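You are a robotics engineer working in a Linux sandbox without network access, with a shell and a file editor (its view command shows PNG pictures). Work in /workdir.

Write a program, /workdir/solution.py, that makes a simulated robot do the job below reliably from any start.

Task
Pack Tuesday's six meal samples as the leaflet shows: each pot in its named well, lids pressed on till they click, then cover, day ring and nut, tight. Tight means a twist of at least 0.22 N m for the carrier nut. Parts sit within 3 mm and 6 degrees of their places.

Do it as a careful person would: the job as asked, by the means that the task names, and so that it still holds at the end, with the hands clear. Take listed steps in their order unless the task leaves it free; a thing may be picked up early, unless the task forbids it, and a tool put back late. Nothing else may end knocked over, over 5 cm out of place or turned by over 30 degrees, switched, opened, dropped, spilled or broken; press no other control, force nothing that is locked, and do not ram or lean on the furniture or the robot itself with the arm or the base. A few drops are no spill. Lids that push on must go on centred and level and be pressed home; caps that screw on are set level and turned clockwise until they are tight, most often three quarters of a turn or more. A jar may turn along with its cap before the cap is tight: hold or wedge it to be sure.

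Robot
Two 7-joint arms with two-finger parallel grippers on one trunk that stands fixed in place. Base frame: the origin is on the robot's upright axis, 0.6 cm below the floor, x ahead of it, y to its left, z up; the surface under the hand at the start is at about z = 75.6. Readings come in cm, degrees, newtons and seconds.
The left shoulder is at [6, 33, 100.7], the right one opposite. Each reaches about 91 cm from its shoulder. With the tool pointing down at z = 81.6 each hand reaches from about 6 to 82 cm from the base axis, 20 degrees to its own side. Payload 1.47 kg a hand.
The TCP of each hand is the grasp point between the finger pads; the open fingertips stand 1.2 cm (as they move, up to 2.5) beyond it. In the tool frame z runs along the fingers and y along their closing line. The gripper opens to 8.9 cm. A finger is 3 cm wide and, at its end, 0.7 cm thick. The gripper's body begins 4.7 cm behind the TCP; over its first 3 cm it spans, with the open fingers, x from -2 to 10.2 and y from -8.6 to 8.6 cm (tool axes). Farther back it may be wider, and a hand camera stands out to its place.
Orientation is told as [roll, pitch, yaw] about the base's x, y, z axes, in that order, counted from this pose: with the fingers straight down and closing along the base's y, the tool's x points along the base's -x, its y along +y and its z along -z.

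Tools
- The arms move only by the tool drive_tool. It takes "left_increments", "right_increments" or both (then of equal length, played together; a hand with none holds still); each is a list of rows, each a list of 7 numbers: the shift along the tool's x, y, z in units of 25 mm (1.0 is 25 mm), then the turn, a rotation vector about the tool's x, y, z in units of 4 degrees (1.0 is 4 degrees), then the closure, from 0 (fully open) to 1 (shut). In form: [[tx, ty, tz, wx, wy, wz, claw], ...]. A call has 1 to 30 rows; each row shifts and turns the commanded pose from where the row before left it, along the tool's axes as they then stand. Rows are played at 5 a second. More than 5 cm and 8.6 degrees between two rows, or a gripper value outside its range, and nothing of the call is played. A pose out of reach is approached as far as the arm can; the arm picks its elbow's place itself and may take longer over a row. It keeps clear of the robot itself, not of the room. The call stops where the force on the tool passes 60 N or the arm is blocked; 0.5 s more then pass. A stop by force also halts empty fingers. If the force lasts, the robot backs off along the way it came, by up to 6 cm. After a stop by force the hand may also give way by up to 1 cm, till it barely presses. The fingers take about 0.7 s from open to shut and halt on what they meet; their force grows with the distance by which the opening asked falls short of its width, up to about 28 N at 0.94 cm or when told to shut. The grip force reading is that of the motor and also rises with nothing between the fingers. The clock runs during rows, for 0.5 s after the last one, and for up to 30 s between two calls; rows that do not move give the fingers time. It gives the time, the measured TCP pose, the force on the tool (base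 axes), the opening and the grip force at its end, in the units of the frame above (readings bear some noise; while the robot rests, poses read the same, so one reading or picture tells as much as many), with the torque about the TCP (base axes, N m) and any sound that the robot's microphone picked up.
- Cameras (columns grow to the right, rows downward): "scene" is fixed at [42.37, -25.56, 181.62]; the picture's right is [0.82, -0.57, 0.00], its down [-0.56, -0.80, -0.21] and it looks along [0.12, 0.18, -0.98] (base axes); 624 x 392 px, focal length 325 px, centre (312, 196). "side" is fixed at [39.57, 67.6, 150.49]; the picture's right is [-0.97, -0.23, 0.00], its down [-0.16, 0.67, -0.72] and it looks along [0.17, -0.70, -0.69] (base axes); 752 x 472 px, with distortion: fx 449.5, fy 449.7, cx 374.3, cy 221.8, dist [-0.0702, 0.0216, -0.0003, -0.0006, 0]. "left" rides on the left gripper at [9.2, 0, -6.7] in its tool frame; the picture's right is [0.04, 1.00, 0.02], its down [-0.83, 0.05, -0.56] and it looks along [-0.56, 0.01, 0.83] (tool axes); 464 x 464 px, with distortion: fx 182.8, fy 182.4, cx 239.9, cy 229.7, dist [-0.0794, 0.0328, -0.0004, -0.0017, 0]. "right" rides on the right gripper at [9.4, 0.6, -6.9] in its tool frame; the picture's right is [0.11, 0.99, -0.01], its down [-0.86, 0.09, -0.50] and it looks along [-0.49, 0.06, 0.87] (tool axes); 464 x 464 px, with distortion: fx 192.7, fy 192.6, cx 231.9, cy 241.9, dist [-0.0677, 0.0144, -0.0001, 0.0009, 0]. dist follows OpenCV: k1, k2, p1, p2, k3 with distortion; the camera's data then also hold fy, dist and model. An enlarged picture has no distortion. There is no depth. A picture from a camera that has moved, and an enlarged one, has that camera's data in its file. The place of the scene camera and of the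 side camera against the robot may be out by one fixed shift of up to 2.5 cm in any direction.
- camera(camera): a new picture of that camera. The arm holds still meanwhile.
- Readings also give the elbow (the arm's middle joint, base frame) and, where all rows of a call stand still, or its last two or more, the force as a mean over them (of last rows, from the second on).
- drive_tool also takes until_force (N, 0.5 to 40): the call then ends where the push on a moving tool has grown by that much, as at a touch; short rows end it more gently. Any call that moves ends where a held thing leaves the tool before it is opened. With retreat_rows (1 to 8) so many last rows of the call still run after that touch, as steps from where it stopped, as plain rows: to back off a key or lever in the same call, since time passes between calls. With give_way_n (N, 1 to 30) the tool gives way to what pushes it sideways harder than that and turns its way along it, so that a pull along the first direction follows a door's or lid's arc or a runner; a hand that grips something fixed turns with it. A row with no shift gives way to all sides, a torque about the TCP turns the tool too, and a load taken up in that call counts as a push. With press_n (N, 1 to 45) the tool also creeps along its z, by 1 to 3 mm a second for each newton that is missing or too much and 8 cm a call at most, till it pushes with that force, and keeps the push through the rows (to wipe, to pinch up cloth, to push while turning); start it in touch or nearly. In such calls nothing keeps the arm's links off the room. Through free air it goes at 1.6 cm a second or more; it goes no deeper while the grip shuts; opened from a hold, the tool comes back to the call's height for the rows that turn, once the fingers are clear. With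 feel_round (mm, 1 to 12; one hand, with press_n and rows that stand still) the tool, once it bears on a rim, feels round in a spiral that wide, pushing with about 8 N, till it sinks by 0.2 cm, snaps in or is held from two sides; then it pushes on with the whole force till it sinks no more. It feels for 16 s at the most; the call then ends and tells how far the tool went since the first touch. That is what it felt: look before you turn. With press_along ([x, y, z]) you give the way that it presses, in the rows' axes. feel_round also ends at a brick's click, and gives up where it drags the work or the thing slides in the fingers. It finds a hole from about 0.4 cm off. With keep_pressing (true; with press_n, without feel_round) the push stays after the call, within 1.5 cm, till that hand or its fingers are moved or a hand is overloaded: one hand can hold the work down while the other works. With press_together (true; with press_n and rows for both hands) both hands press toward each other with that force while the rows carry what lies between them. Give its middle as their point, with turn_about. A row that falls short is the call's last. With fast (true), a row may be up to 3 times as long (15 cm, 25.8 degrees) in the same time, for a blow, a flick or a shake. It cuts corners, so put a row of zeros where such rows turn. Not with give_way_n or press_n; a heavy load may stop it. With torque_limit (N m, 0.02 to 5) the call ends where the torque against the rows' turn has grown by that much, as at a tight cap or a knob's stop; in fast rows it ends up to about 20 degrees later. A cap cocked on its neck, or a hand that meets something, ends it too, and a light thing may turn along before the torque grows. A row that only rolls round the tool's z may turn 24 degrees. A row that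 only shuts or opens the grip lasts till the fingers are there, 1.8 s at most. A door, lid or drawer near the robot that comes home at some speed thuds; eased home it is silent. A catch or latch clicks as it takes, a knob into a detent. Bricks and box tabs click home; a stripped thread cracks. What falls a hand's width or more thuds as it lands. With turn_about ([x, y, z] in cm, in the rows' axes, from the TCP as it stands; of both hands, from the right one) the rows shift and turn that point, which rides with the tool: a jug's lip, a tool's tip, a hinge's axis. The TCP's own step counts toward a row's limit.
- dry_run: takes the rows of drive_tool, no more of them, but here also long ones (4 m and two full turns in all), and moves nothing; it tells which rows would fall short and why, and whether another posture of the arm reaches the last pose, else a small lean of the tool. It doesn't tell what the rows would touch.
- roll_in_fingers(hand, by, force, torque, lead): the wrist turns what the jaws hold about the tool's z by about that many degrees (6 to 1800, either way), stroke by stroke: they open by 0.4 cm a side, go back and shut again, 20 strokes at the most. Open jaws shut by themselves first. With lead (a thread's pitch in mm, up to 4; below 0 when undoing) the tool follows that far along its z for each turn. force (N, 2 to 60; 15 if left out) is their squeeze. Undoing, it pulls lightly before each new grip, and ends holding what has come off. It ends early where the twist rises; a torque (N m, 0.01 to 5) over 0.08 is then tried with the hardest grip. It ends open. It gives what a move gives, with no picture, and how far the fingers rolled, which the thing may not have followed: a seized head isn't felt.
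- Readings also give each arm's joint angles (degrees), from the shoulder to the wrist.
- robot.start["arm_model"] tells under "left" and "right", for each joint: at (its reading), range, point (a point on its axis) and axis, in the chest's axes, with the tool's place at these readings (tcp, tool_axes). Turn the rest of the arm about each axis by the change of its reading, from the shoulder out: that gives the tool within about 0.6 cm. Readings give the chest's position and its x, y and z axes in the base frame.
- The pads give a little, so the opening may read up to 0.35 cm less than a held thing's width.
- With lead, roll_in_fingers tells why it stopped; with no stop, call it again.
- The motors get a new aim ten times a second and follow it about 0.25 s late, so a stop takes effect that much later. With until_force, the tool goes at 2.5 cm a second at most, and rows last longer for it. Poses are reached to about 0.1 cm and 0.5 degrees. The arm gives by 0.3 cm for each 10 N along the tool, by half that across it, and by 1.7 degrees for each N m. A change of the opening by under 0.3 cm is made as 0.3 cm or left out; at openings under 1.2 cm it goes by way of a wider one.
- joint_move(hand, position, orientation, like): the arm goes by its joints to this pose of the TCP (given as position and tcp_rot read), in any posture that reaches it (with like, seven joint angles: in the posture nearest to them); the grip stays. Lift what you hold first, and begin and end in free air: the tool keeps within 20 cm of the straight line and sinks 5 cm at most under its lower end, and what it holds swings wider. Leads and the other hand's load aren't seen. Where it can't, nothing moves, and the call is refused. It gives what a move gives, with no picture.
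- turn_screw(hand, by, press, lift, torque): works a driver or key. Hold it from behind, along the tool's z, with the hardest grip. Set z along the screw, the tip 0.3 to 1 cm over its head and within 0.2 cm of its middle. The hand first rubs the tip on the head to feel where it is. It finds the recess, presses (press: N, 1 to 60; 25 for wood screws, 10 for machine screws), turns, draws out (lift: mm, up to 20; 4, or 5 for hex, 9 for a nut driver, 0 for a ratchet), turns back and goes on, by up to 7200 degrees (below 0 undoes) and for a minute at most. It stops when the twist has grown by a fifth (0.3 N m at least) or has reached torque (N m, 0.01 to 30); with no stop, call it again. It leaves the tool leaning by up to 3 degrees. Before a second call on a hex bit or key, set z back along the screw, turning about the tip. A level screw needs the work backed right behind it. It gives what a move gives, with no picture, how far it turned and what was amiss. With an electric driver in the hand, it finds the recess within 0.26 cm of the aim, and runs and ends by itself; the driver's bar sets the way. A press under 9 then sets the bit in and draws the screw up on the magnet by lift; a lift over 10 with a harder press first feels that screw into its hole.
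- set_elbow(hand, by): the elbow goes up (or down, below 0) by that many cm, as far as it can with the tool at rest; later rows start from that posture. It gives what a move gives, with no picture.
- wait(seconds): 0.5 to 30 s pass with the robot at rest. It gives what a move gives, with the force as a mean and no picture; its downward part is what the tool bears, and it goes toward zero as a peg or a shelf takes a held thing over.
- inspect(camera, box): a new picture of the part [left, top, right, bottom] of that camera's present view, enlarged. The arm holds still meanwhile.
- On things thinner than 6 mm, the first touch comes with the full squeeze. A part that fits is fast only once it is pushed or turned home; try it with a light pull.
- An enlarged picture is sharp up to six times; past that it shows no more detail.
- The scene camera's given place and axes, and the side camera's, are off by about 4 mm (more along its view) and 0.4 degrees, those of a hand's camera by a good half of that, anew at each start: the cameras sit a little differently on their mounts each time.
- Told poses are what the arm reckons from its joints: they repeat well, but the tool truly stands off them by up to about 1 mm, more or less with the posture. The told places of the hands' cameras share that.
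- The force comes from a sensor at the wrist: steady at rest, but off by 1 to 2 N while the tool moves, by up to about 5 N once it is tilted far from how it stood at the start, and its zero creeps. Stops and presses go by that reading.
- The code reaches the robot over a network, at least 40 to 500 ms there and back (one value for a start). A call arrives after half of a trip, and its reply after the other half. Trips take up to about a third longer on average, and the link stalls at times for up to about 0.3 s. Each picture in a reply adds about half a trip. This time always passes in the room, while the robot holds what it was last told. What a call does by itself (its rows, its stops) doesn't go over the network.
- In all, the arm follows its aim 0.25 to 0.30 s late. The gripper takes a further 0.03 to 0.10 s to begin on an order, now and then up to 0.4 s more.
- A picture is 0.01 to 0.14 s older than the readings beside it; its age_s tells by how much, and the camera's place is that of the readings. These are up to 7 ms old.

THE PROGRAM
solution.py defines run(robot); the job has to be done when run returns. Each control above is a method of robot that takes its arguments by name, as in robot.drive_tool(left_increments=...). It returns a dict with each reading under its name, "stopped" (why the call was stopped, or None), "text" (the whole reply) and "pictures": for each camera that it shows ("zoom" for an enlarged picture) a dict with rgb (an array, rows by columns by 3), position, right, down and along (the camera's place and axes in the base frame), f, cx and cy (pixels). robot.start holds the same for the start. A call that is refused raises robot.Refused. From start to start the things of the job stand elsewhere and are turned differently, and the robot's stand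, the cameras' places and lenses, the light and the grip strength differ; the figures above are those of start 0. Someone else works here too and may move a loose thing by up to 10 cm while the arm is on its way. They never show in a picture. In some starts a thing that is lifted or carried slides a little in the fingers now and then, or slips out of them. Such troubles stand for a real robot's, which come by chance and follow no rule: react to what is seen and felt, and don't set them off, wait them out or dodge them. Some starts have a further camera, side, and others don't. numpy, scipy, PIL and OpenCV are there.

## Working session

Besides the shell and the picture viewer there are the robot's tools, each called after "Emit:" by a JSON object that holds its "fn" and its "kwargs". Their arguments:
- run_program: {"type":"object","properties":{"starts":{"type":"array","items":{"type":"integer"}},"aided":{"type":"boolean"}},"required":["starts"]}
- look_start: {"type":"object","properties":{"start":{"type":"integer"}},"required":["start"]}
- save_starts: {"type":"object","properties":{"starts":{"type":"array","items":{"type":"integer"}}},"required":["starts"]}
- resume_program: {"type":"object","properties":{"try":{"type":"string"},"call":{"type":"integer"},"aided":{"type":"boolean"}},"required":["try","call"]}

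Start 0 reads:
t: 0.0
left_position: [37.02, 12.63, 109.91]
left_tcp_rot: [0.1, 0.0, 0.0]
left_ft_force: [0.0, 0.0, 0.0]
left_ft_torque: [0.0, 0.0, 0.0]
left_grip_width: 8.87
left_finger_force: 0.1
left_joint angles: [52.1, -21.2, -15.0, 115.5, -5.4, 85.1, -141.4]
left_elbow: [3.49, 38.49, 129.79]
right_position: [43.41, -25.67, 103.18]
right_tcp_rot: [0.1, 0.0, 0.0]
right_ft_force: [0.0, 0.0, 0.0]
right_ft_torque: [0.0, 0.0, 0.0]
right_grip_width: 8.87
right_finger_force: 0.2
right_joint angles: [85.9, -42.2, -55.6, 123.0, -33.8, 85.0, -138.1]
right_elbow: [9.09, -50.79, 124.4]
chest position: [-0.0, 0.02, 100.71]
chest axes: [[1.0, 0.0001, 0.0], [-0.0001, 1.0, 0.0], [0.0, 0.0, 1.0]]
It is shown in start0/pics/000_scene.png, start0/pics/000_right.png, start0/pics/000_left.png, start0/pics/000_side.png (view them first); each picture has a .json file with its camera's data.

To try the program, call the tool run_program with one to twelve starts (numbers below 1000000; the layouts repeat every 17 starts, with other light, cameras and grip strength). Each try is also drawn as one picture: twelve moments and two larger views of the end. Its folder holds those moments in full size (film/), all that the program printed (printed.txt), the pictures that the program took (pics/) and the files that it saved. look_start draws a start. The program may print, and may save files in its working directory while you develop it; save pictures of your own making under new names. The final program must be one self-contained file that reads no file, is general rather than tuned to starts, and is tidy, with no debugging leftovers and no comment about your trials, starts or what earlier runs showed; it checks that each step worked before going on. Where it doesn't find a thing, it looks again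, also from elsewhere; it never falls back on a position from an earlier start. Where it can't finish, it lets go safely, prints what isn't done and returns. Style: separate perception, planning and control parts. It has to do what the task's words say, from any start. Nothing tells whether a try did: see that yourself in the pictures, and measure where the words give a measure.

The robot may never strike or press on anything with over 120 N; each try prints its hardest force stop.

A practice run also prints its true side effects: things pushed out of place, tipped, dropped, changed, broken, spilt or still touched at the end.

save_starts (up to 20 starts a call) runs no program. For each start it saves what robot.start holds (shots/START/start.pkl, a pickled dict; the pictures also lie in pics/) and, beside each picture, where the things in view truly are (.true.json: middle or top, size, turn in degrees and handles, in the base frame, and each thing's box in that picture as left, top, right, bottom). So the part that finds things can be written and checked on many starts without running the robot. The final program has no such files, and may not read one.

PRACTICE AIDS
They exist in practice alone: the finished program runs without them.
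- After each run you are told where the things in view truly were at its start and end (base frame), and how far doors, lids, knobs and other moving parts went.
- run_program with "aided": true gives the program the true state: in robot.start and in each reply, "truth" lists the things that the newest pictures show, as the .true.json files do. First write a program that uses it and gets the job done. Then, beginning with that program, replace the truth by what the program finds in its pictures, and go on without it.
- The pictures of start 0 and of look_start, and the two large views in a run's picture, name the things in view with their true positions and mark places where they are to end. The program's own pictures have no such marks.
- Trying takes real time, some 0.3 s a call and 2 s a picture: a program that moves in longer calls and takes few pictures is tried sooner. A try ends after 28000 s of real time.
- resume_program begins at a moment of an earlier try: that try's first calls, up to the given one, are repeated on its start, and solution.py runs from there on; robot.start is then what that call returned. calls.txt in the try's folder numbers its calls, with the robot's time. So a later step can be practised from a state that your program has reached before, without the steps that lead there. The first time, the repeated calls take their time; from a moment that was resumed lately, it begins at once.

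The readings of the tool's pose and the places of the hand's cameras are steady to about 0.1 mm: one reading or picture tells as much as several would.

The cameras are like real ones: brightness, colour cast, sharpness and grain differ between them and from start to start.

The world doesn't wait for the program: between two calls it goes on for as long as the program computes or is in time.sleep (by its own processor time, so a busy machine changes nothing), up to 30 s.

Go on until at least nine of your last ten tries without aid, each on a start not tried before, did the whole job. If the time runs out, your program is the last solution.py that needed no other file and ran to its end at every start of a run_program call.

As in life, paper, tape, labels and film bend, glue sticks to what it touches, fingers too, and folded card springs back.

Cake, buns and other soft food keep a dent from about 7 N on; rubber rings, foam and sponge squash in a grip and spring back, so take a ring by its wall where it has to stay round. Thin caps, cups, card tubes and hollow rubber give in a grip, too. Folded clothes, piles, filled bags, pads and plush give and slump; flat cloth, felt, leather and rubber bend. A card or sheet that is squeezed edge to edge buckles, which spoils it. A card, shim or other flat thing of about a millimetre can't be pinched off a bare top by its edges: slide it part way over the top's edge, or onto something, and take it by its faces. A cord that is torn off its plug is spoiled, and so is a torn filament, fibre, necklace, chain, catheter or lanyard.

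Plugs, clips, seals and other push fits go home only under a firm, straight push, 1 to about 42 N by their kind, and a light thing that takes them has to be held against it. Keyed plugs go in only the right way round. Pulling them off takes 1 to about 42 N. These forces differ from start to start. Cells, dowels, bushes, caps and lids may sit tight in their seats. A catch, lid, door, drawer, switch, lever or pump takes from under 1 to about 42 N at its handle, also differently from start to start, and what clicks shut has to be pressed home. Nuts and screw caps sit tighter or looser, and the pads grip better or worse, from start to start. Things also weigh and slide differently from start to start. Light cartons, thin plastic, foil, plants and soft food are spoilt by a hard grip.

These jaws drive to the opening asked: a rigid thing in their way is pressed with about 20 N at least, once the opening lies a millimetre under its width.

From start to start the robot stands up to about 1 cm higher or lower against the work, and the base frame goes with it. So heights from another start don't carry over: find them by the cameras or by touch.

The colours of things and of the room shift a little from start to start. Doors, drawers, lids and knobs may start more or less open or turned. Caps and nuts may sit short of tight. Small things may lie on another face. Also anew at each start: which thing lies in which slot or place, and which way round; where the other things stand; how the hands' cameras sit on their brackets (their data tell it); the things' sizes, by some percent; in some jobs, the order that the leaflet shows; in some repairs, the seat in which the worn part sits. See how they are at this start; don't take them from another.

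```bash
cd /workdir; ls -laR . | head -50; cat start0/pics/*.json; nproc; free -g; python3 -c "import cv2, scipy, numpy; print(cv2.__version__, scipy.__version__, numpy.__version__)"; python3 --version; pip list 2>/dev/null
```

```text
.:
total 16
drwxr-xr-x  4 agent agent 4096 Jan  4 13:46 .
drwxr-xr-x 22 root  root  4096 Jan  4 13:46 ..
drwxr-xr-x  2 agent agent 4096 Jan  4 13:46 pics
drwxr-xr-x  3 agent agent 4096 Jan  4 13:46 start0

./pics:
total 8
drwxr-xr-x 2 agent agent 4096 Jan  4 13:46 .
drwxr-xr-x 4 agent agent 4096 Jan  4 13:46 ..

./start0:
total 12
drwxr-xr-x 3 agent agent 4096 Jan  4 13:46 .
drwxr-xr-x 4 agent agent 4096 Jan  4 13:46 ..
drwxr-xr-x 2 agent agent 4096 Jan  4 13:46 pics

./start0/pics:
total 1684
drwxr-xr-x 2 agent agent   4096 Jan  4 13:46 .
drwxr-xr-x 3 agent agent   4096 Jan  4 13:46 ..
-rw-r--r-- 1 agent agent    275 Jan  1  1970 000_left.json
-rw-r--r-- 1 agent agent 330392 Jan  1  1970 000_left.png
-rw-r--r-- 1 agent agent    276 Jan  1  1970 000_right.json
-rw-r--r-- 1 agent agent 318573 Jan  1  1970 000_right.png
-rw-r--r-- 1 agent agent    194 Jan  1  1970 000_scene.json
-rw-r--r-- 1 agent agent 445065 Jan  1  1970 000_scene.png
-rw-r--r-- 1 agent agent    275 Jan  1  1970 000_side.json
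-rw-r--r-- 1 agent agent 601872 Jan  1  1970 000_side.png
{"position": [27.77, 12.63, 116.66], "right": [-0.0435, 0.9989, -0.0213], "down": [0.8272, 0.0479, 0.56], "along": [0.5603, 0.0067, -0.8283], "f": 182.8, "cx": 239.9, "cy": 229.7, "fy": 182.4, "dist": [-0.0794, 0.0328, -0.0004, -0.0017, 0], "model": "radial", "age_s": 0.066}{"position": [33.98, -25.11, 110.16], "right": [-0.1079, 0.9941, 0.0123], "down": [0.8626, 0.0874, 0.4983], "along": [0.4943, 0.0643, -0.8669], "f": 192.7, "cx": 231.9, "cy": 241.9, "fy": 192.6, "dist": [-0.0677, 0.0144, -0.0001, 0.0009, 0], "model": "radial", "age_s": 0.079}{"position": [42.37, -25.56, 181.62], "right": [0.8193, -0.5734, 0.0], "down": [-0.56, -0.8002, -0.2146], "along": [0.123, 0.1758, -0.9767], "f": 325.2, "cx": 312.0, "cy": 196.0, "age_s": 0.066}{"position": [39.57, 67.6, 150.49], "right": [-0.9722, -0.234, 0.0], "down": [-0.1613, 0.6701, -0.7245], "along": [0.1696, -0.7044, -0.6892], "f": 449.5, "cx": 374.3, "cy": 221.8, "fy": 449.7, "dist": [-0.0702, 0.0216, -0.0003, -0.0006, 0], "model": "radial", "age_s": 0.073}2
               total        used        free      shared  buff/cache   available
Mem:               3           0           3           0           0           3
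Swap:              0           0           0
4.12.0 1.16.1 2.3.5
Python 3.13.15
```

View /workdir/start0/pics/000_scene.png

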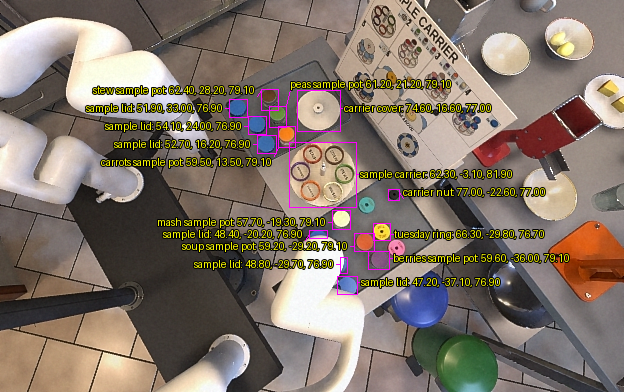

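View /workdir/start0/pics/000_right.png

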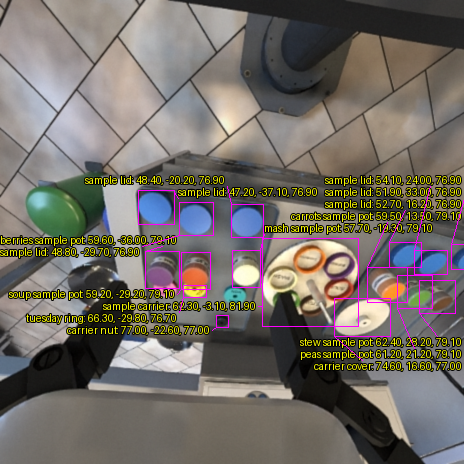

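View /workdir/start0/pics/000_left.png

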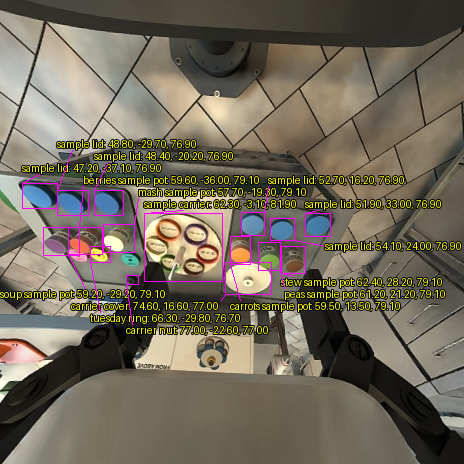

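View /workdir/start0/pics/000_side.png

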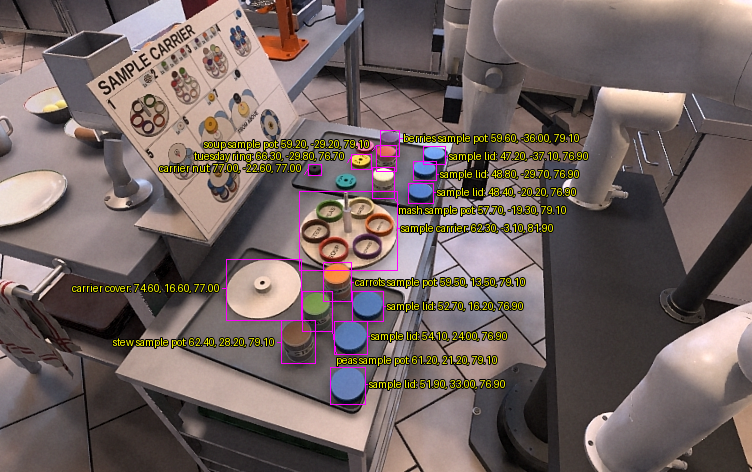

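Emit:
{"fn": "save_starts", "kwargs": {"starts": [0,1,2,3,4,5,6,7,8,9,10,11,12,13,14,15,16,17,18,19]}}

```text
shots/0: start.pkl, pics/000_scene.true.json, pics/000_right.true.json, pics/000_left.true.json, pics/000_side.true.json
shots/1: start.pkl, pics/000_scene.true.json, pics/000_right.true.json, pics/000_left.true.json, pics/000_side.true.json
shots/2: start.pkl, pics/000_scene.true.json, pics/000_right.true.json, pics/000_left.true.json, pics/000_side.true.json
shots/3: start.pkl, pics/000_scene.true.json, pics/000_right.true.json, pics/000_left.true.json, pics/000_side.true.json
shots/4: start.pkl, pics/000_scene.true.json, pics/000_right.true.json, pics/000_left.true.json, pics/000_side.true.json
shots/5: start.pkl, pics/000_scene.true.json, pics/000_right.true.json, pics/000_left.true.json, pics/000_side.true.json
shots/6: start.pkl, pics/000_scene.true.json, pics/000_right.true.json, pics/000_left.true.json, pics/000_side.true.json
shots/7: start.pkl, pics/000_scene.true.json, pics/000_right.true.json, pics/000_left.true.json, pics/000_side.true.json
shots/8: start.pkl, pics/000_scene.true.json, pics/000_right.true.json, pics/000_left.true.json, pics/000_side.true.json
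shots/9: start.pkl, pics/000_scene.true.json, pics/000_right.true.json, pics/000_left.true.json, pics/000_side.true.json
shots/10: start.pkl, pics/000_scene.true.json, pics/000_right.true.json, pics/000_left.true.json, pics/000_side.true.json
shots/11: start.pkl, pics/000_scene.true.json, pics/000_right.true.json, pics/000_left.true.json, pics/000_side.true.json
shots/12: start.pkl, pics/000_scene.true.json, pics/000_right.true.json, pics/000_left.true.json, pics/000_side.true.json
shots/13: start.pkl, pics/000_scene.true.json, pics/000_right.true.json, pics/000_left.true.json, pics/000_side.true.json
shots/14: start.pkl, pics/000_scene.true.json, pics/000_right.true.json, pics/000_left.true.json, pics/000_side.true.json
shots/15: start.pkl, pics/000_scene.true.json, pics/000_right.true.json, pics/000_left.true.json, pics/000_side.true.json
shots/16: start.pkl, pics/000_scene.true.json, pics/000_right.true.json, pics/000_left.true.json, pics/000_side.true.json
shots/17: start.pkl, pics/000_scene.true.json, pics/000_right.true.json, pics/000_left.true.json, pics/000_side.true.json
shots/18: start.pkl, pics/000_scene.true.json, pics/000_right.true.json, pics/000_left.true.json, pics/000_side.true.json
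shots/19: start.pkl, pics/000_scene.true.json, pics/000_right.true.json, pics/000_left.true.json, pics/000_side.true.json
```

```bash
cd /workdir; ls -R shots/0; cat shots/0/pics/000_scene.true.json; echo; python3 -c "
import pickle
d=pickle.load(open('shots/0/start.pkl','rb'))
for k,v in d.items():
    if k=='pictures':
        for c,p in v.items(): print(c,{a:(b.shape if a=='rgb' else b) for a,b in p.items()})
    else: print(k,':',v)
"
```

```text
shots/0:
pics
start.pkl

shots/0/pics:
000_left.json
000_left.png
000_left.true.json
000_right.json
000_right.png
000_right.true.json
000_scene.json
000_scene.png
000_scene.true.json
000_side.json
000_side.png
000_side.true.json
{"time_s": 0.0, "things": [{"name": "sample carrier", "centre": [62.3, -3.1, 81.9], "size": [22.4, 22.4, 12.6], "yaw": -98.0, "tilt": 0, "foot_top_z": [75.6, 88.2], "box": [289, 142, 356, 207]}, {"name": "soup sample pot", "centre": [59.2, -29.2, 79.1], "size": [5.3, 5.3, 5.9], "yaw": -14.0, "tilt": 0, "foot_top_z": [76.1, 82.0], "box": [354, 233, 374, 251]}, {"name": "stew sample pot", "centre": [62.4, 28.2, 79.1], "size": [5.3, 5.3, 5.9], "yaw": 115.0, "tilt": 0, "foot_top_z": [76.1, 82.0], "box": [261, 89, 278, 110]}, {"name": "peas sample pot", "centre": [61.2, 21.2, 79.1], "size": [5.3, 5.3, 5.9], "yaw": 69.0, "tilt": 0, "foot_top_z": [76.1, 82.0], "box": [269, 106, 286, 127]}, {"name": "mash sample pot", "centre": [57.7, -19.3, 79.1], "size": [5.3, 5.3, 5.9], "yaw": 122.0, "tilt": 0, "foot_top_z": [76.1, 82.0], "box": [332, 210, 350, 229]}, {"name": "carrots sample pot", "centre": [59.5, 13.5, 79.1], "size": [5.3, 5.3, 5.9], "yaw": 99.0, "tilt": 0, "foot_top_z": [76.1, 82.0], "box": [278, 126, 295, 147]}, {"name": "berries sample pot", "centre": [59.6, -36.0, 79.1], "size": [5.3, 5.3, 5.9], "yaw":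 -124.0, "tilt": 0, "foot_top_z": [76.1, 82.0], "box": [368, 251, 389, 269]}, {"name": "carrier cover", "centre": [74.6, 16.6, 77.0], "size": [15.2, 15.2, 1.9], "yaw": 121.0, "tilt": 0, "foot_top_z": [76.1, 78.0], "box": [297, 90, 340, 131]}, {"name": "tuesday ring", "centre": [66.3, -29.8, 76.7], "size": [5.3, 5.3, 1.3], "yaw": -25.0, "tilt": 0, "foot_top_z": [76.1, 77.4], "box": [373, 223, 390, 240]}, {"name": "sample lid", "centre": [52.7, 16.2, 76.9], "size": [6.0, 6.0, 1.6], "yaw": -68.0, "tilt": 0, "foot_top_z": [76.1, 77.7], "box": [257, 135, 276, 153]}, {"name": "sample lid", "centre": [51.9, 33.0, 76.9], "size": [6.0, 6.0, 1.6], "yaw": -55.0, "tilt": 0, "foot_top_z": [76.1, 77.7], "box": [229, 99, 247, 117]}, {"name": "sample lid", "centre": [54.1, 24.0, 76.9], "size": [6.0, 6.0, 1.6], "yaw": -26.0, "tilt": 0, "foot_top_z": [76.1, 77.7], "box": [248, 116, 266, 134]}, {"name": "sample lid", "centre": [47.2, -37.1, 76.9], "size": [6.0, 6.0, 1.6], "yaw": -76.0, "tilt": 0, "foot_top_z": [76.1, 77.7], "box": [337, 276, 357, 294]}, {"name": "sample lid", "centre": [48.4, -20.2, 76.9], "size": [6.0, 6.0, 1.6], "yaw": -153.0, "tilt": 0, "foot_top_z": [76.1, 77.7], "box": [309, 230, 327, 238]}, {"name": "sample lid", "centre": [48.8, -29.7, 76.9], "size": [6.0, 6.0, 1.6], "yaw": -55.0, "tilt": 0, "foot_top_z": [76.1, 77.7], "box": [340, 257, 347, 273]}, {"name": "carrier nut", "centre": [77.0, -22.6, 77.0], "size": [3.4, 3.4, 1.9], "yaw": -87.0, "tilt": 0, "foot_top_z": [76.1, 78.0], "box": [388, 189, 399, 200]}]}
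stopped : None
text : t: 0.0
left_position: [37.02, 12.63, 109.91]
left_tcp_rot: [0.1, 0.0, 0.0]
left_ft_force: [0.0, 0.0, 0.0]
left_ft_torque: [0.0, 0.0, 0.0]
left_grip_width: 8.87
left_finger_force: 0.1
left_joint angles: [52.1, -21.2, -15.0, 115.5, -5.4, 85.1, -141.4]
left_elbow: [3.49, 38.49, 129.79]
right_position: [43.41, -25.67, 103.18]
right_tcp_rot: [0.1, 0.0, 0.0]
right_ft_force: [0.0, 0.0, 0.0]
right_ft_torque: [0.0, 0.0, 0.0]
right_grip_width: 8.87
right_finger_force: 0.2
right_joint angles: [85.9, -42.2, -55.6, 123.0, -33.8, 85.0, -138.1]
right_elbow: [9.09, -50.79, 124.4]
chest position: [-0.0, 0.02, 100.71]
chest axes: [[1.0, 0.0001, 0.0], [-0.0001, 1.0, 0.0], [0.0, 0.0, 1.0]]
t : 0.0
left_position : [37.02, 12.63, 109.91]
left_tcp_rot : [0.1, 0.0, 0.0]
left_ft_force : [0.0, 0.0, 0.0]
left_ft_torque : [0.0, 0.0, 0.0]
left_grip_width : 8.87
left_finger_force : 0.1
left_joint angles : [52.1, -21.2, -15.0, 115.5, -5.4, 85.1, -141.4]
left_elbow : [3.49, 38.49, 129.79]
right_position : [43.41, -25.67, 103.18]
right_tcp_rot : [0.1, 0.0, 0.0]
right_ft_force : [0.0, 0.0, 0.0]
right_ft_torque : [0.0, 0.0, 0.0]
right_grip_width : 8.87
right_finger_force : 0.2
right_joint angles : [85.9, -42.2, -55.6, 123.0, -33.8, 85.0, -138.1]
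right_elbow : [9.09, -50.79, 124.4]
chest position : [-0.0, 0.02, 100.71]
chest axes : [[1.0, 0.0001, 0.0], [-0.0001, 1.0, 0.0], [0.0, 0.0, 1.0]]
scene {'position': array([ 42.37, -25.56, 181.62]), 'right': array([ 0.8193, -0.5734,  0.    ]), 'down': array([-0.56  , -0.8002, -0.2146]), 'along': array([ 0.123 ,  0.1758, -0.9767]), 'f': 325.2, 'cx': 312.0, 'cy': 196.0, 'age_s': 0.066, 'rgb': (392, 624, 3)}
right {'position': array([ 33.98, -25.11, 110.16]), 'right': array([-0.1079,  0.9941,  0.0123]), 'down': array([0.8626, 0.0874, 0.4983]), 'along': array([ 0.4943,  0.0643, -0.8669]), 'f': 192.7, 'cx': 231.9, 'cy': 241.9, 'fy': 192.6, 'dist': array([-0.0677,  0.0144, -0.0001,  0.0009,  0.    ]), 'model': 'radial', 'age_s': 0.079, 'rgb': (464, 464, 3)}
left {'position': array([ 27.77,  12.63, 116.66]), 'right': array([-0.0435,  0.9989, -0.0213]), 'down': array([0.8272, 0.0479, 0.56  ]), 'along': array([ 0.5603,  0.0067, -0.8283]), 'f': 182.8, 'cx': 239.9, 'cy': 229.7, 'fy': 182.4, 'dist': array([-0.0794,  0.0328, -0.0004, -0.0017,  0.    ]), 'model': 'radial', 'age_s': 0.066, 'rgb': (464, 464, 3)}
side {'position': array([ 39.57,  67.6 , 150.49]), 'right': array([-0.9722, -0.234 ,  0.    ]), 'down': array([-0.1613,  0.6701, -0.7245]), 'along': array([ 0.1696, -0.7044, -0.6892]), 'f': 449.5, 'cx': 374.3, 'cy': 221.8, 'fy': 449.7, 'dist': array([-0.0702,  0.0216, -0.0003, -0.0006,  0.    ]), 'model': 'radial', 'age_s': 0.073, 'rgb': (472, 752, 3)}
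arm_model : {'left': {'at': [52.15, -21.21, -15.01, 115.51, -5.42, 85.13, -141.43], 'range': [[-175.0, 175.0], [-116.0, 118.0], [-175.0, 175.0], [-3.0, 181.0], [-175.0, 175.0], [-95.0, 178.0], [-175.0, 175.0]], 'point': [[6.0, 33.0, 0.0], [6.0, 33.0, 0.0], [-0.51, 41.37, 27.31], [3.47, 38.47, 29.15], [31.12, 17.35, 33.89], [31.12, 17.35, 33.89], [37.05, 12.62, 24.18]], 'axis': [[0.0, 0.0, -1.0], [0.7896, 0.6136, 0.0], [0.222, -0.2857, -0.9322], [0.6146, 0.7833, -0.0937], [-0.7788, 0.6213, 0.086], [0.6237, 0.7817, 0.0005], [0.0006, -0.0011, 1.0]], 'slides': [False, False, False, False, False, False, False], 'tcp': [37.04, 12.64, 9.2], 'tool_axes': [[-1.0, 0.0002, 0.0006], [0.0002, 1.0, 0.0011], [-0.0006, 0.0011, -1.0]]}, 'right': {'at': [85.94, -42.22, -55.62, 123.03, -33.78, 85.04, -138.06], 'range': [[-175.0, 175.0], [-116.0, 118.0], [-175.0, 175.0], [-3.0, 181.0], [-175.0, 175.0], [-95.0, 178.0], [-175.0, 175.0]], 'point': [[6.0, -33.0, 0.0], [6.0, -33.0, 0.0], [4.6, -52.64, 21.7], [9.08, -50.75, 23.69], [37.76, -30.78, 27.18], [37.76, -30.78, 27.18], [43.41, -25.69, 17.48]], 'axis': [[0.0, 0.0, 1.0], [-0.9975, 0.0709, 0.0], [-0.0476, -0.6702, 0.7406], [-0.5199, 0.6497, 0.5545], [0.741, 0.666, -0.0856], [-0.6684, 0.7438, 0.0008], [0.0001, 0.0011, -1.0]], 'slides': [False, False, False, False, False, False, False], 'tcp': [43.41, -25.68, 2.5], 'tool_axes': [[-1.0, 0.0, -0.0001], [0.0, 1.0, 0.0011], [0.0001, 0.0011, -1.0]]}}
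```

```bash
cd /workdir; mkdir -p dev out; cat > dev/truthlist.py <<'E'
import json,glob,pickle,sys
for s in map(int,sys.argv[1:]):
    T={}
    for f in glob.glob(f'shots/{s}/pics/*.true.json'):
        for t in json.load(open(f))['things']:
            T[(t['name'],tuple(t['centre']))]=t
    d=pickle.load(open(f'shots/{s}/start.pkl','rb'))
    print('==',s,d['left_position'],d['right_position'],d['left_tcp_rot'],d['right_tcp_rot'],list(d['pictures']), d['pictures']['scene']['position'], d['pictures']['scene']['f'], d['pictures']['scene']['rgb'].shape)
    for k in sorted(T):
        t=T[k]; print('  ',t['name'],t['centre'],t['size'],t['yaw'],t['tilt'],t['foot_top_z'],[x for x in t if x not in('name','centre','size','yaw','tilt','foot_top_z','box')] or '')
E
python3 dev/truthlist.py 1 2 3 4; python3 dev/truthlist.py $(seq 0 19) | grep -E "==|sample carrier"
```

```text
== 1 [40.97, 49.26, 105.52] [52.92, -1.78, 105.65] [0.0, -0.1, -0.1] [0.1, 0.1, -0.4] ['scene', 'right', 'left', 'side'] [ 24.55  21.01 179.11] 452.3 (392, 624, 3)
   berries sample pot [49.1, 50.5, 77.4] [4.9, 4.9, 5.5] -39.0 0 [74.7, 80.2] 
   carrier cover [59.6, 43.7, 75.6] [14.0, 14.0, 1.8] -35.0 0 [74.7, 76.5] 
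   carrier nut [66.9, 0.6, 75.6] [3.1, 3.1, 1.8] 176.0 0 [74.7, 76.5] 
   carrots sample pot [49.0, 33.3, 77.4] [4.9, 4.9, 5.5] 83.0 0 [74.7, 80.2] 
   mash sample pot [50.8, -14.1, 77.4] [4.9, 4.9, 5.5] 36.0 0 [74.7, 80.2] 
   peas sample pot [47.4, 43.9, 77.4] [4.9, 4.9, 5.5] -148.0 0 [74.7, 80.2] 
   sample carrier [57.4, 19.5, 80.0] [20.6, 20.6, 11.6] -73.0 0 [74.2, 85.9] 
   sample lid [39.8, 50.8, 75.5] [5.6, 5.6, 1.5] 106.0 0 [74.7, 76.2] 
   sample lid [41.1, 40.8, 75.5] [5.6, 5.6, 1.5] -74.0 0 [74.7, 76.2] 
   sample lid [42.3, -6.3, 75.5] [5.6, 5.6, 1.5] -116.0 0 [74.7, 76.2] 
   sample lid [42.4, 33.2, 75.5] [5.6, 5.6, 1.5] 136.0 0 [74.7, 76.2] 
   sample lid [42.5, 1.8, 75.5] [5.6, 5.6, 1.5] 146.0 0 [74.7, 76.2] 
   sample lid [43.4, -14.9, 75.5] [5.6, 5.6, 1.5] 3.0 0 [74.7, 76.2] 
   soup sample pot [50.1, 1.3, 77.4] [4.9, 4.9, 5.5] -102.0 0 [74.7, 80.2] 
   stew sample pot [50.7, -6.5, 77.4] [4.9, 4.9, 5.5] -3.0 0 [74.7, 80.2] 
   tuesday ring [61.3, -5.5, 75.3] [4.9, 4.9, 1.2] 168.0 0 [74.7, 75.9] 
== 2 [37.75, 26.7, 109.79] [38.99, -3.44, 109.51] [0.0, -0.1, 0.1] [0.0, 0.0, 0.1] ['scene', 'right', 'left', 'side'] [ 48.1  -15.44 176.88] 439.2 (392, 624, 3)
   berries sample pot [49.3, 47.4, 78.8] [4.9, 4.9, 5.5] -23.0 0 [76.1, 81.6] 
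   carrier cover [59.7, 35.2, 77.0] [14.2, 14.2, 1.8] 96.0 0 [76.1, 77.9] 
   carrier nut [61.0, -6.2, 77.0] [3.2, 3.2, 1.8] 141.0 0 [76.1, 77.9] 
   carrots sample pot [47.3, -12.8, 78.8] [4.9, 4.9, 5.5] 156.0 0 [76.1, 81.6] 
   mash sample pot [49.5, -20.7, 78.8] [4.9, 4.9, 5.5] 52.0 0 [76.1, 81.6] 
   peas sample pot [48.9, -5.0, 78.8] [4.9, 4.9, 5.5] -18.0 0 [76.1, 81.6] 
   sample carrier [46.7, 13.0, 81.5] [20.9, 20.9, 11.8] -84.0 0 [75.6, 87.4] 
   sample lid [39.3, 38.8, 76.9] [5.6, 5.6, 1.5] 86.0 0 [76.1, 77.6] 
   sample lid [39.7, 31.9, 76.9] [5.6, 5.6, 1.5] -86.0 0 [76.1, 77.6] 
   sample lid [39.9, -13.8, 76.9] [5.6, 5.6, 1.5] -179.0 0 [76.1, 77.6] 
   sample lid [40.5, -3.9, 76.9] [5.6, 5.6, 1.5] 38.0 0 [76.1, 77.6] 
   sample lid [41.1, -21.3, 76.9] [5.6, 5.6, 1.5] 88.0 0 [76.1, 77.6] 
   sample lid [41.3, 45.5, 76.9] [5.6, 5.6, 1.5] 152.0 0 [76.1, 77.6] 
   soup sample pot [48.5, 37.5, 78.8] [4.9, 4.9, 5.5] -133.0 0 [76.1, 81.6] 
   stew sample pot [50.1, 29.4, 78.8] [4.9, 4.9, 5.5] -177.0 0 [76.1, 81.6] 
   tuesday ring [57.7, -12.2, 76.7] [4.9, 4.9, 1.2] -157.0 0 [76.1, 77.3] 
== 3 [44.56, 12.49, 100.71] [47.03, -19.59, 99.06] [0.0, 0.0, -0.1] [0.1, 0.0, 0.0] ['scene', 'right', 'left', 'side'] [ 60.02 -11.1  181.52] 400.8 (392, 624, 3)
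   berries sample pot [55.6, 26.1, 77.6] [5.3, 5.3, 5.9] 82.0 0 [74.7, 80.6] 
   carrier cover [67.8, 23.1, 75.6] [15.3, 15.3, 1.9] -131.0 0 [74.7, 76.6] 
   carrier nut [72.2, -18.1, 75.6] [3.4, 3.4, 1.9] -11.0 0 [74.7, 76.6] 
   carrots sample pot [55.0, -15.6, 77.6] [5.3, 5.3, 5.9] -8.0 0 [74.7, 80.6] 
   mash sample pot [53.0, -34.7, 77.6] [5.3, 5.3, 5.9] 41.0 0 [74.7, 80.6] 
   peas sample pot [51.8, -24.7, 77.6] [5.3, 5.3, 5.9] -2.0 0 [74.7, 80.6] 
   sample carrier [56.3, 1.9, 80.5] [22.5, 22.5, 12.7] -108.0 0 [74.1, 86.8] 
   sample lid [43.2, -33.9, 75.5] [6.0, 6.0, 1.6] -84.0 0 [74.7, 76.3] 
   sample lid [44.1, -25.9, 75.5] [6.0, 6.0, 1.6] 97.0 0 [74.7, 76.3] 
   sample lid [44.8, 18.1, 75.5] [6.0, 6.0, 1.6] 75.0 0 [74.7, 76.3] 
   sample lid [45.5, -15.1, 75.5] [6.0, 6.0, 1.6] -55.0 0 [74.7, 76.3] 
   sample lid [48.2, 28.1, 75.5] [6.0, 6.0, 1.6] -165.0 0 [74.7, 76.3] 
   sample lid [49.0, 36.3, 75.5] [6.0, 6.0, 1.6] -125.0 0 [74.7, 76.3] 
   soup sample pot [58.0, 34.2, 77.6] [5.3, 5.3, 5.9] -55.0 0 [74.7, 80.6] 
   stew sample pot [55.3, 17.9, 77.6] [5.3, 5.3, 5.9] -175.0 0 [74.7, 80.6] 
   tuesday ring [61.2, -25.1, 75.3] [5.3, 5.3, 1.3] 87.0 0 [74.7, 75.9] 
== 4 [41.37, 20.68, 104.52] [44.42, -13.01, 103.18] [0.0, 0.0, 0.0] [0.0, 0.1, 0.0] ['scene', 'right', 'left', 'side'] [ 46.57  16.32 180.53] 349.5 (392, 624, 3)
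   berries sample pot [63.8, 31.3, 78.4] [5.3, 5.3, 5.9] -74.0 0 [75.4, 81.3] 
   carrier cover [76.4, 27.0, 76.4] [15.2, 15.2, 1.9] -47.0 0 [75.4, 77.3] 
   carrier nut [77.0, -18.0, 76.4] [3.4, 3.4, 1.9] -104.0 0 [75.4, 77.3] 
   carrots sample pot [62.0, -13.2, 78.4] [5.3, 5.3, 5.9] 123.0 0 [75.4, 81.3] 
   mash sample pot [64.5, 22.9, 78.4] [5.3, 5.3, 5.9] 118.0 0 [75.4, 81.3] 
   peas sample pot [64.7, 39.1, 78.4] [5.3, 5.3, 5.9] 1.0 0 [75.4, 81.3] 
   sample carrier [64.9, 6.5, 81.2] [22.4, 22.4, 12.6] -86.0 0 [74.9, 87.5] 
   sample lid [50.6, -10.0, 76.3] [6.0, 6.0, 1.6] 106.0 0 [75.4, 77.1] 
   sample lid [51.5, -19.1, 76.3] [6.0, 6.0, 1.6] -11.0 0 [75.4, 77.1] 
   sample lid [53.6, -29.3, 76.3] [6.0, 6.0, 1.6] 57.0 0 [75.4, 77.1] 
   sample lid [55.7, 33.9, 76.3] [6.0, 6.0, 1.6] -178.0 0 [75.4, 77.1] 
   sample lid [55.9, 41.2, 76.3] [6.0, 6.0, 1.6] -159.0 0 [75.4, 77.1] 
   sample lid [56.3, 26.1, 76.3] [6.0, 6.0, 1.6] -68.0 0 [75.4, 77.1] 
   soup sample pot [60.9, -21.1, 78.4] [5.3, 5.3, 5.9] 126.0 0 [75.4, 81.3] 
   stew sample pot [62.0, -29.9, 78.4] [5.3, 5.3, 5.9] 34.0 0 [75.4, 81.3] 
   tuesday ring [69.1, -19.2, 76.1] [5.3, 5.3, 1.3] -131.0 0 [75.4, 76.7] 
== 0 [37.02, 12.63, 109.91] [43.41, -25.67, 103.18] [0.1, 0.0, 0.0] [0.1, 0.0, 0.0] ['scene', 'right', 'left', 'side'] [ 42.37 -25.56 181.62] 325.2 (392, 624, 3)
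   sample carrier [62.3, -3.1, 81.9] [22.4, 22.4, 12.6] -98.0 0 [75.6, 88.2] 
== 1 [40.97, 49.26, 105.52] [52.92, -1.78, 105.65] [0.0, -0.1, -0.1] [0.1, 0.1, -0.4] ['scene', 'right', 'left', 'side'] [ 24.55  21.01 179.11] 452.3 (392, 624, 3)
   sample carrier [57.4, 19.5, 80.0] [20.6, 20.6, 11.6] -73.0 0 [74.2, 85.9] 
== 2 [37.75, 26.7, 109.79] [38.99, -3.44, 109.51] [0.0, -0.1, 0.1] [0.0, 0.0, 0.1] ['scene', 'right', 'left', 'side'] [ 48.1  -15.44 176.88] 439.2 (392, 624, 3)
   sample carrier [46.7, 13.0, 81.5] [20.9, 20.9, 11.8] -84.0 0 [75.6, 87.4] 
== 3 [44.56, 12.49, 100.71] [47.03, -19.59, 99.06] [0.0, 0.0, -0.1] [0.1, 0.0, 0.0] ['scene', 'right', 'left', 'side'] [ 60.02 -11.1  181.52] 400.8 (392, 624, 3)
   sample carrier [56.3, 1.9, 80.5] [22.5, 22.5, 12.7] -108.0 0 [74.1, 86.8] 
== 4 [41.37, 20.68, 104.52] [44.42, -13.01, 103.18] [0.0, 0.0, 0.0] [0.0, 0.1, 0.0] ['scene', 'right', 'left', 'side'] [ 46.57  16.32 180.53] 349.5 (392, 624, 3)
   sample carrier [64.9, 6.5, 81.2] [22.4, 22.4, 12.6] -86.0 0 [74.9, 87.5] 
== 5 [44.92, 28.91, 99.38] [43.79, -15.09, 104.93] [0.0, -0.1, 0.0] [0.0, 0.0, -0.1] ['scene', 'right', 'left', 'side'] [  7.32  10.12 173.81] 373.0 (392, 624, 3)
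   sample carrier [47.5, 8.4, 80.3] [22.3, 22.3, 12.6] -101.0 0 [74.0, 86.6] 
== 6 [43.67, 15.28, 99.85] [40.46, -22.46, 104.02] [0.0, 0.0, 0.0] [0.0, 0.0, 0.0] ['scene', 'right', 'left', 'side'] [ 60.22  31.92 176.33] 373.5 (392, 624, 3)
   sample carrier [55.7, 1.1, 81.4] [22.8, 22.8, 12.8] -93.0 0 [74.9, 87.8] 
== 7 [36.88, 27.96, 107.33] [44.12, -13.93, 104.86] [0.0, 0.0, 0.0] [0.0, 0.0, 0.0] ['scene', 'right', 'left', 'side'] [ 34.29  37.67 177.16] 373.0 (392, 624, 3)
   sample carrier [62.6, 14.9, 82.3] [22.8, 22.8, 12.8] -87.0 0 [75.9, 88.8] 
== 8 [38.65, 6.15, 107.89] [52.4, -28.7, 100.68] [0.0, 0.0, 0.0] [0.0, 0.0, 0.0] ['scene', 'right', 'left', 'side'] [  7.53 -14.07 211.09] 479.6 (392, 624, 3)
   sample carrier [54.3, 4.3, 80.9] [22.4, 22.4, 12.6] 4.0 0 [74.6, 87.2] 
== 9 [42.14, 27.64, 100.87] [42.76, -17.94, 100.68] [0.0, 0.0, 0.0] [0.0, -0.4, 0.2] ['scene', 'right', 'left', 'side'] [ 37.07  33.9  177.22] 380.0 (392, 624, 3)
   sample carrier [65.6, 12.2, 82.2] [22.0, 22.0, 12.4] -85.0 0 [76.0, 88.4] 
== 10 [36.25, 14.91, 108.09] [34.44, -18.64, 111.3] [0.2, -0.1, -0.3] [0.0, 0.0, -0.1] ['scene', 'right', 'left', 'side'] [ 14.3   30.2  209.52] 538.5 (392, 624, 3)
   sample carrier [54.6, 9.2, 80.2] [19.8, 19.8, 11.1] -98.0 0 [74.6, 85.7] 
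== 11 [36.49, 28.45, 107.89] [44.68, -12.01, 102.66] [0.0, 0.0, 0.1] [0.0, 0.0, 0.1] ['scene', 'right', 'left', 'side'] [ 37.33  31.33 178.53] 369.6 (392, 624, 3)
   sample carrier [62.6, 11.5, 82.0] [22.3, 22.3, 12.6] -90.0 0 [75.7, 88.3] 
== 12 [37.91, 26.55, 110.35] [38.63, -6.39, 110.38] [0.0, 0.0, 0.0] [0.0, 0.0, 0.1] ['scene', 'right', 'left', 'side'] [ 36.82  22.61 181.66] 440.1 (392, 624, 3)
   sample carrier [57.0, 16.1, 81.4] [19.7, 19.7, 11.1] -90.0 0 [75.9, 87.0] 
== 13 [38.03, 9.26, 105.93] [35.6, -16.25, 111.57] [0.0, 0.1, 0.0] [0.0, 0.0, 0.0] ['scene', 'right', 'left', 'side'] [ 55.58 -25.9  177.61] 451.2 (392, 624, 3)
   sample carrier [48.8, -3.4, 81.0] [20.1, 20.1, 11.3] -101.0 0 [75.4, 86.7] 
== 14 [37.59, 10.81, 108.37] [38.27, -25.94, 108.02] [0.0, 0.0, -0.1] [0.0, 0.0, -0.1] ['scene', 'right', 'left', 'side'] [ 36.63  14.47 181.61] 373.6 (392, 624, 3)
   sample carrier [54.8, 1.8, 82.0] [21.8, 21.8, 12.3] -87.0 0 [75.9, 88.2] 
== 15 [42.09, 19.43, 106.74] [36.97, -12.96, 114.37] [-0.1, 0.2, 0.0] [0.1, 0.0, -0.1] ['scene', 'right', 'left', 'side'] [ 40.71 -13.13 176.7 ] 431.8 (392, 624, 3)
   sample carrier [66.0, 10.1, 80.4] [19.7, 19.7, 11.1] -106.0 0 [74.9, 86.0] 
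== 16 [41.31, 20.9, 103.78] [44.42, -13.05, 105.68] [0.0, 0.0, 0.0] [-0.1, 0.0, -0.1] ['scene', 'right', 'left', 'side'] [  9.02  -4.37 222.22] 538.5 (392, 624, 3)
   sample carrier [47.3, 10.3, 81.6] [22.1, 22.1, 12.4] -97.0 0 [75.3, 87.8] 
== 17 [38.57, 6.63, 109.23] [42.42, -30.99, 100.37] [0.0, 0.0, 0.0] [-0.1, -0.1, 0.0] ['scene', 'right', 'left', 'side'] [ 44.21   6.64 184.62] 367.6 (392, 624, 3)
   sample carrier [62.3, -3.1, 81.9] [22.4, 22.4, 12.6] -98.0 0 [75.6, 88.2] 
== 18 [45.54, 44.65, 114.48] [39.1, 2.82, 110.11] [0.1, -0.1, 0.0] [0.0, -0.1, 0.0] ['scene', 'right', 'left', 'side'] [ 70.31  19.17 177.  ] 512.6 (392, 624, 3)
   sample carrier [57.4, 19.5, 80.0] [20.6, 20.6, 11.6] -73.0 0 [74.2, 85.9] 
== 19 [33.08, 20.92, 114.13] [37.75, -10.33, 108.42] [0.0, 0.0, 0.1] [0.0, -0.1, 0.1] ['scene', 'right', 'left', 'side'] [ 60.14   5.87 179.65] 473.8 (392, 624, 3)
   sample carrier [46.7, 13.0, 81.5] [20.9, 20.9, 11.8] -84.0 0 [75.6, 87.4] 
```

```bash
cd /workdir; python3 -c "
from PIL import Image
W=Image.new('RGB',(624*3,392*3))
for i in range(9):
    W.paste(Image.open(f'shots/{i+1}/pics/000_scene.png').resize((624,392)),((i%3)*624,(i//3)*392))
W.save('out/m1.png')"
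```

```text
(no output)
```

View /workdir/out/m1.png

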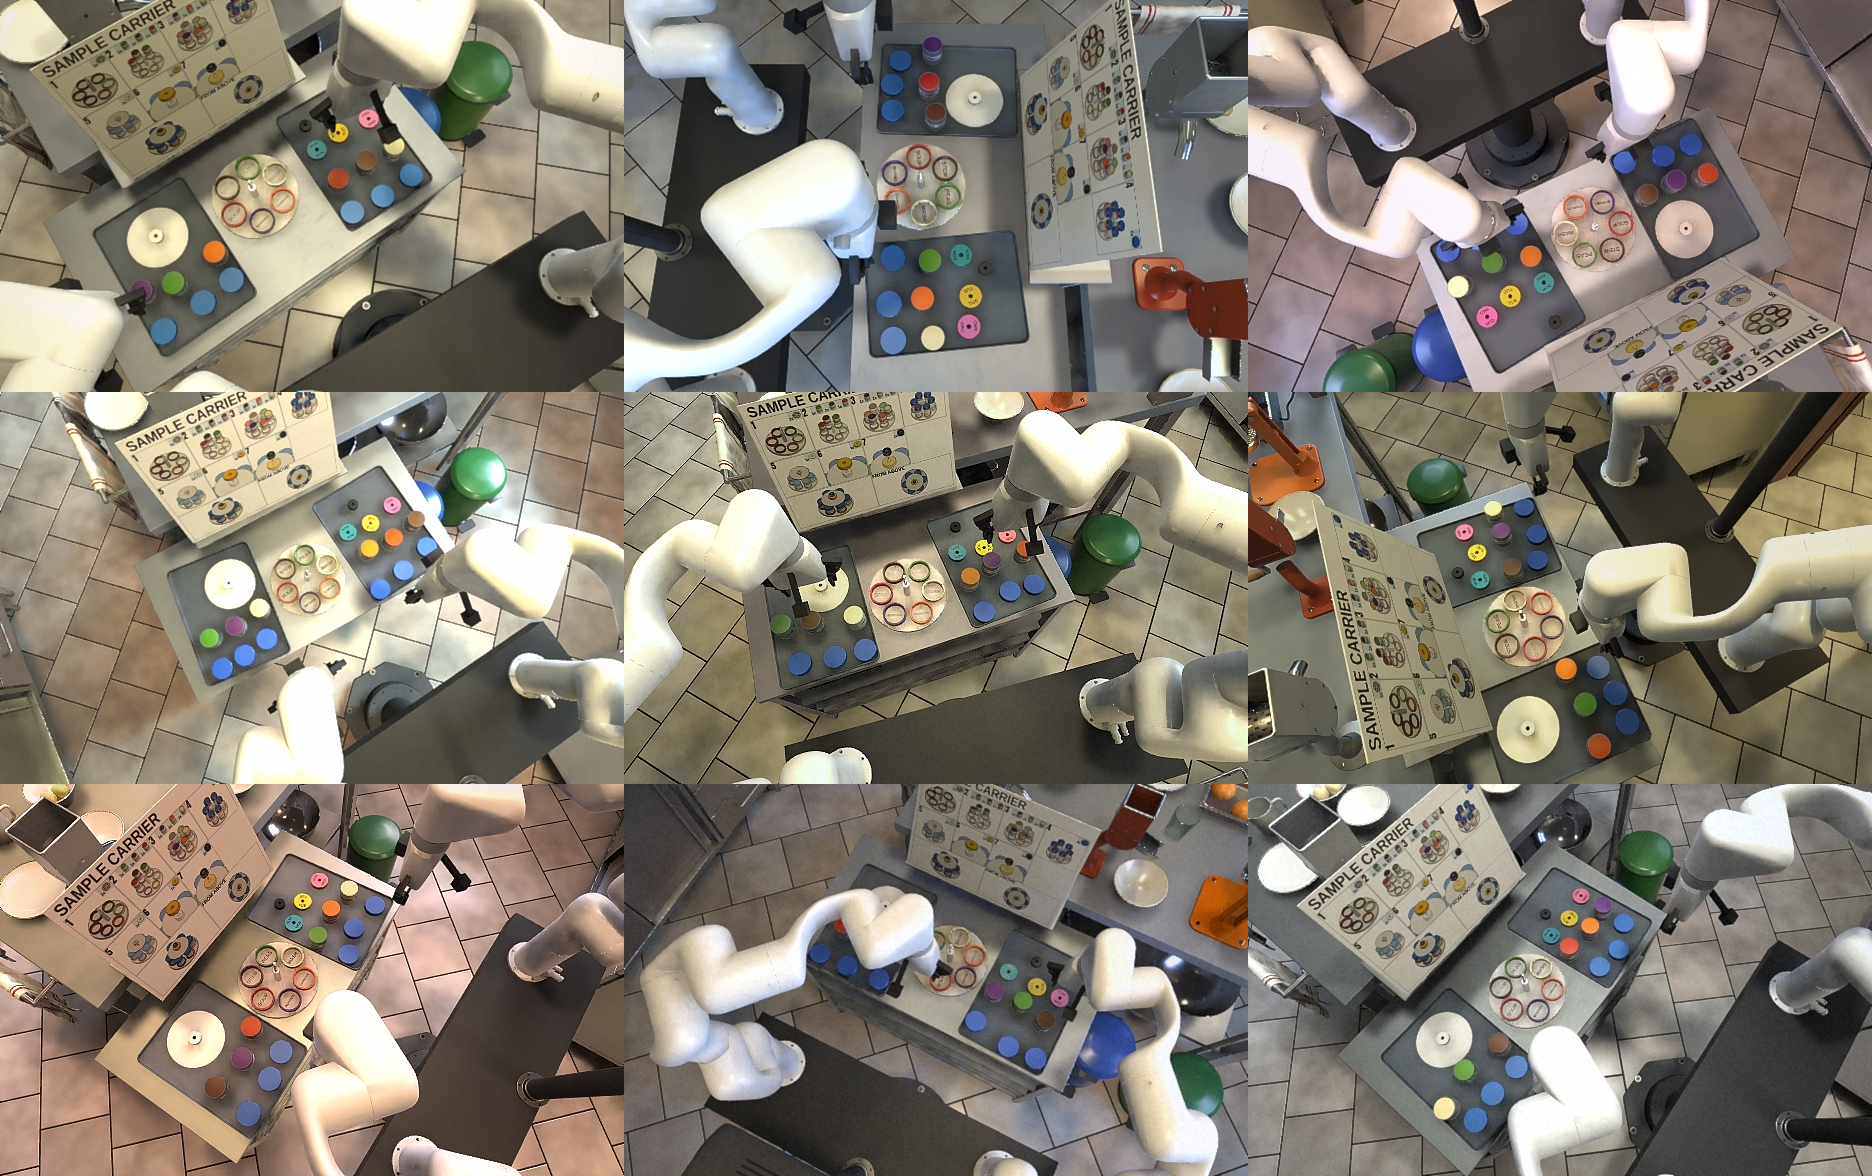

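```bash
cd /workdir; cat > solution.py <<'E'
import numpy as np
def run(robot):
    def ins(c,b):
        r=robot.inspect(camera=c,box=b)
        p=r['pictures']
        print(c,b,{k:{a:(v.shape if a=='rgb' else v) for a,v in q.items()} for k,q in p.items()}, r.get('t'), [k for k in r])
        print(r['text'])
    ins('side',[80,0,310,240])
    ins('side',[100,50,200,150])
    ins('side',[170,10,270,110])
    ins('side',[140,110,240,210])
    ins('side',[200,80,300,180])
    ins('side',[295,180,405,290])
    ins('side',[295,130,405,210])
    ins('side',[220,250,330,370])
    ins('side',[310,280,400,410])
    ins('scene',[285,135,360,210])
    ins('scene',[345,180,420,275])
    ins('scene',[335,0,520,180])
    r=robot.camera(camera='right'); print(r['text'], list(r))
E
```

```text
(no output)
```

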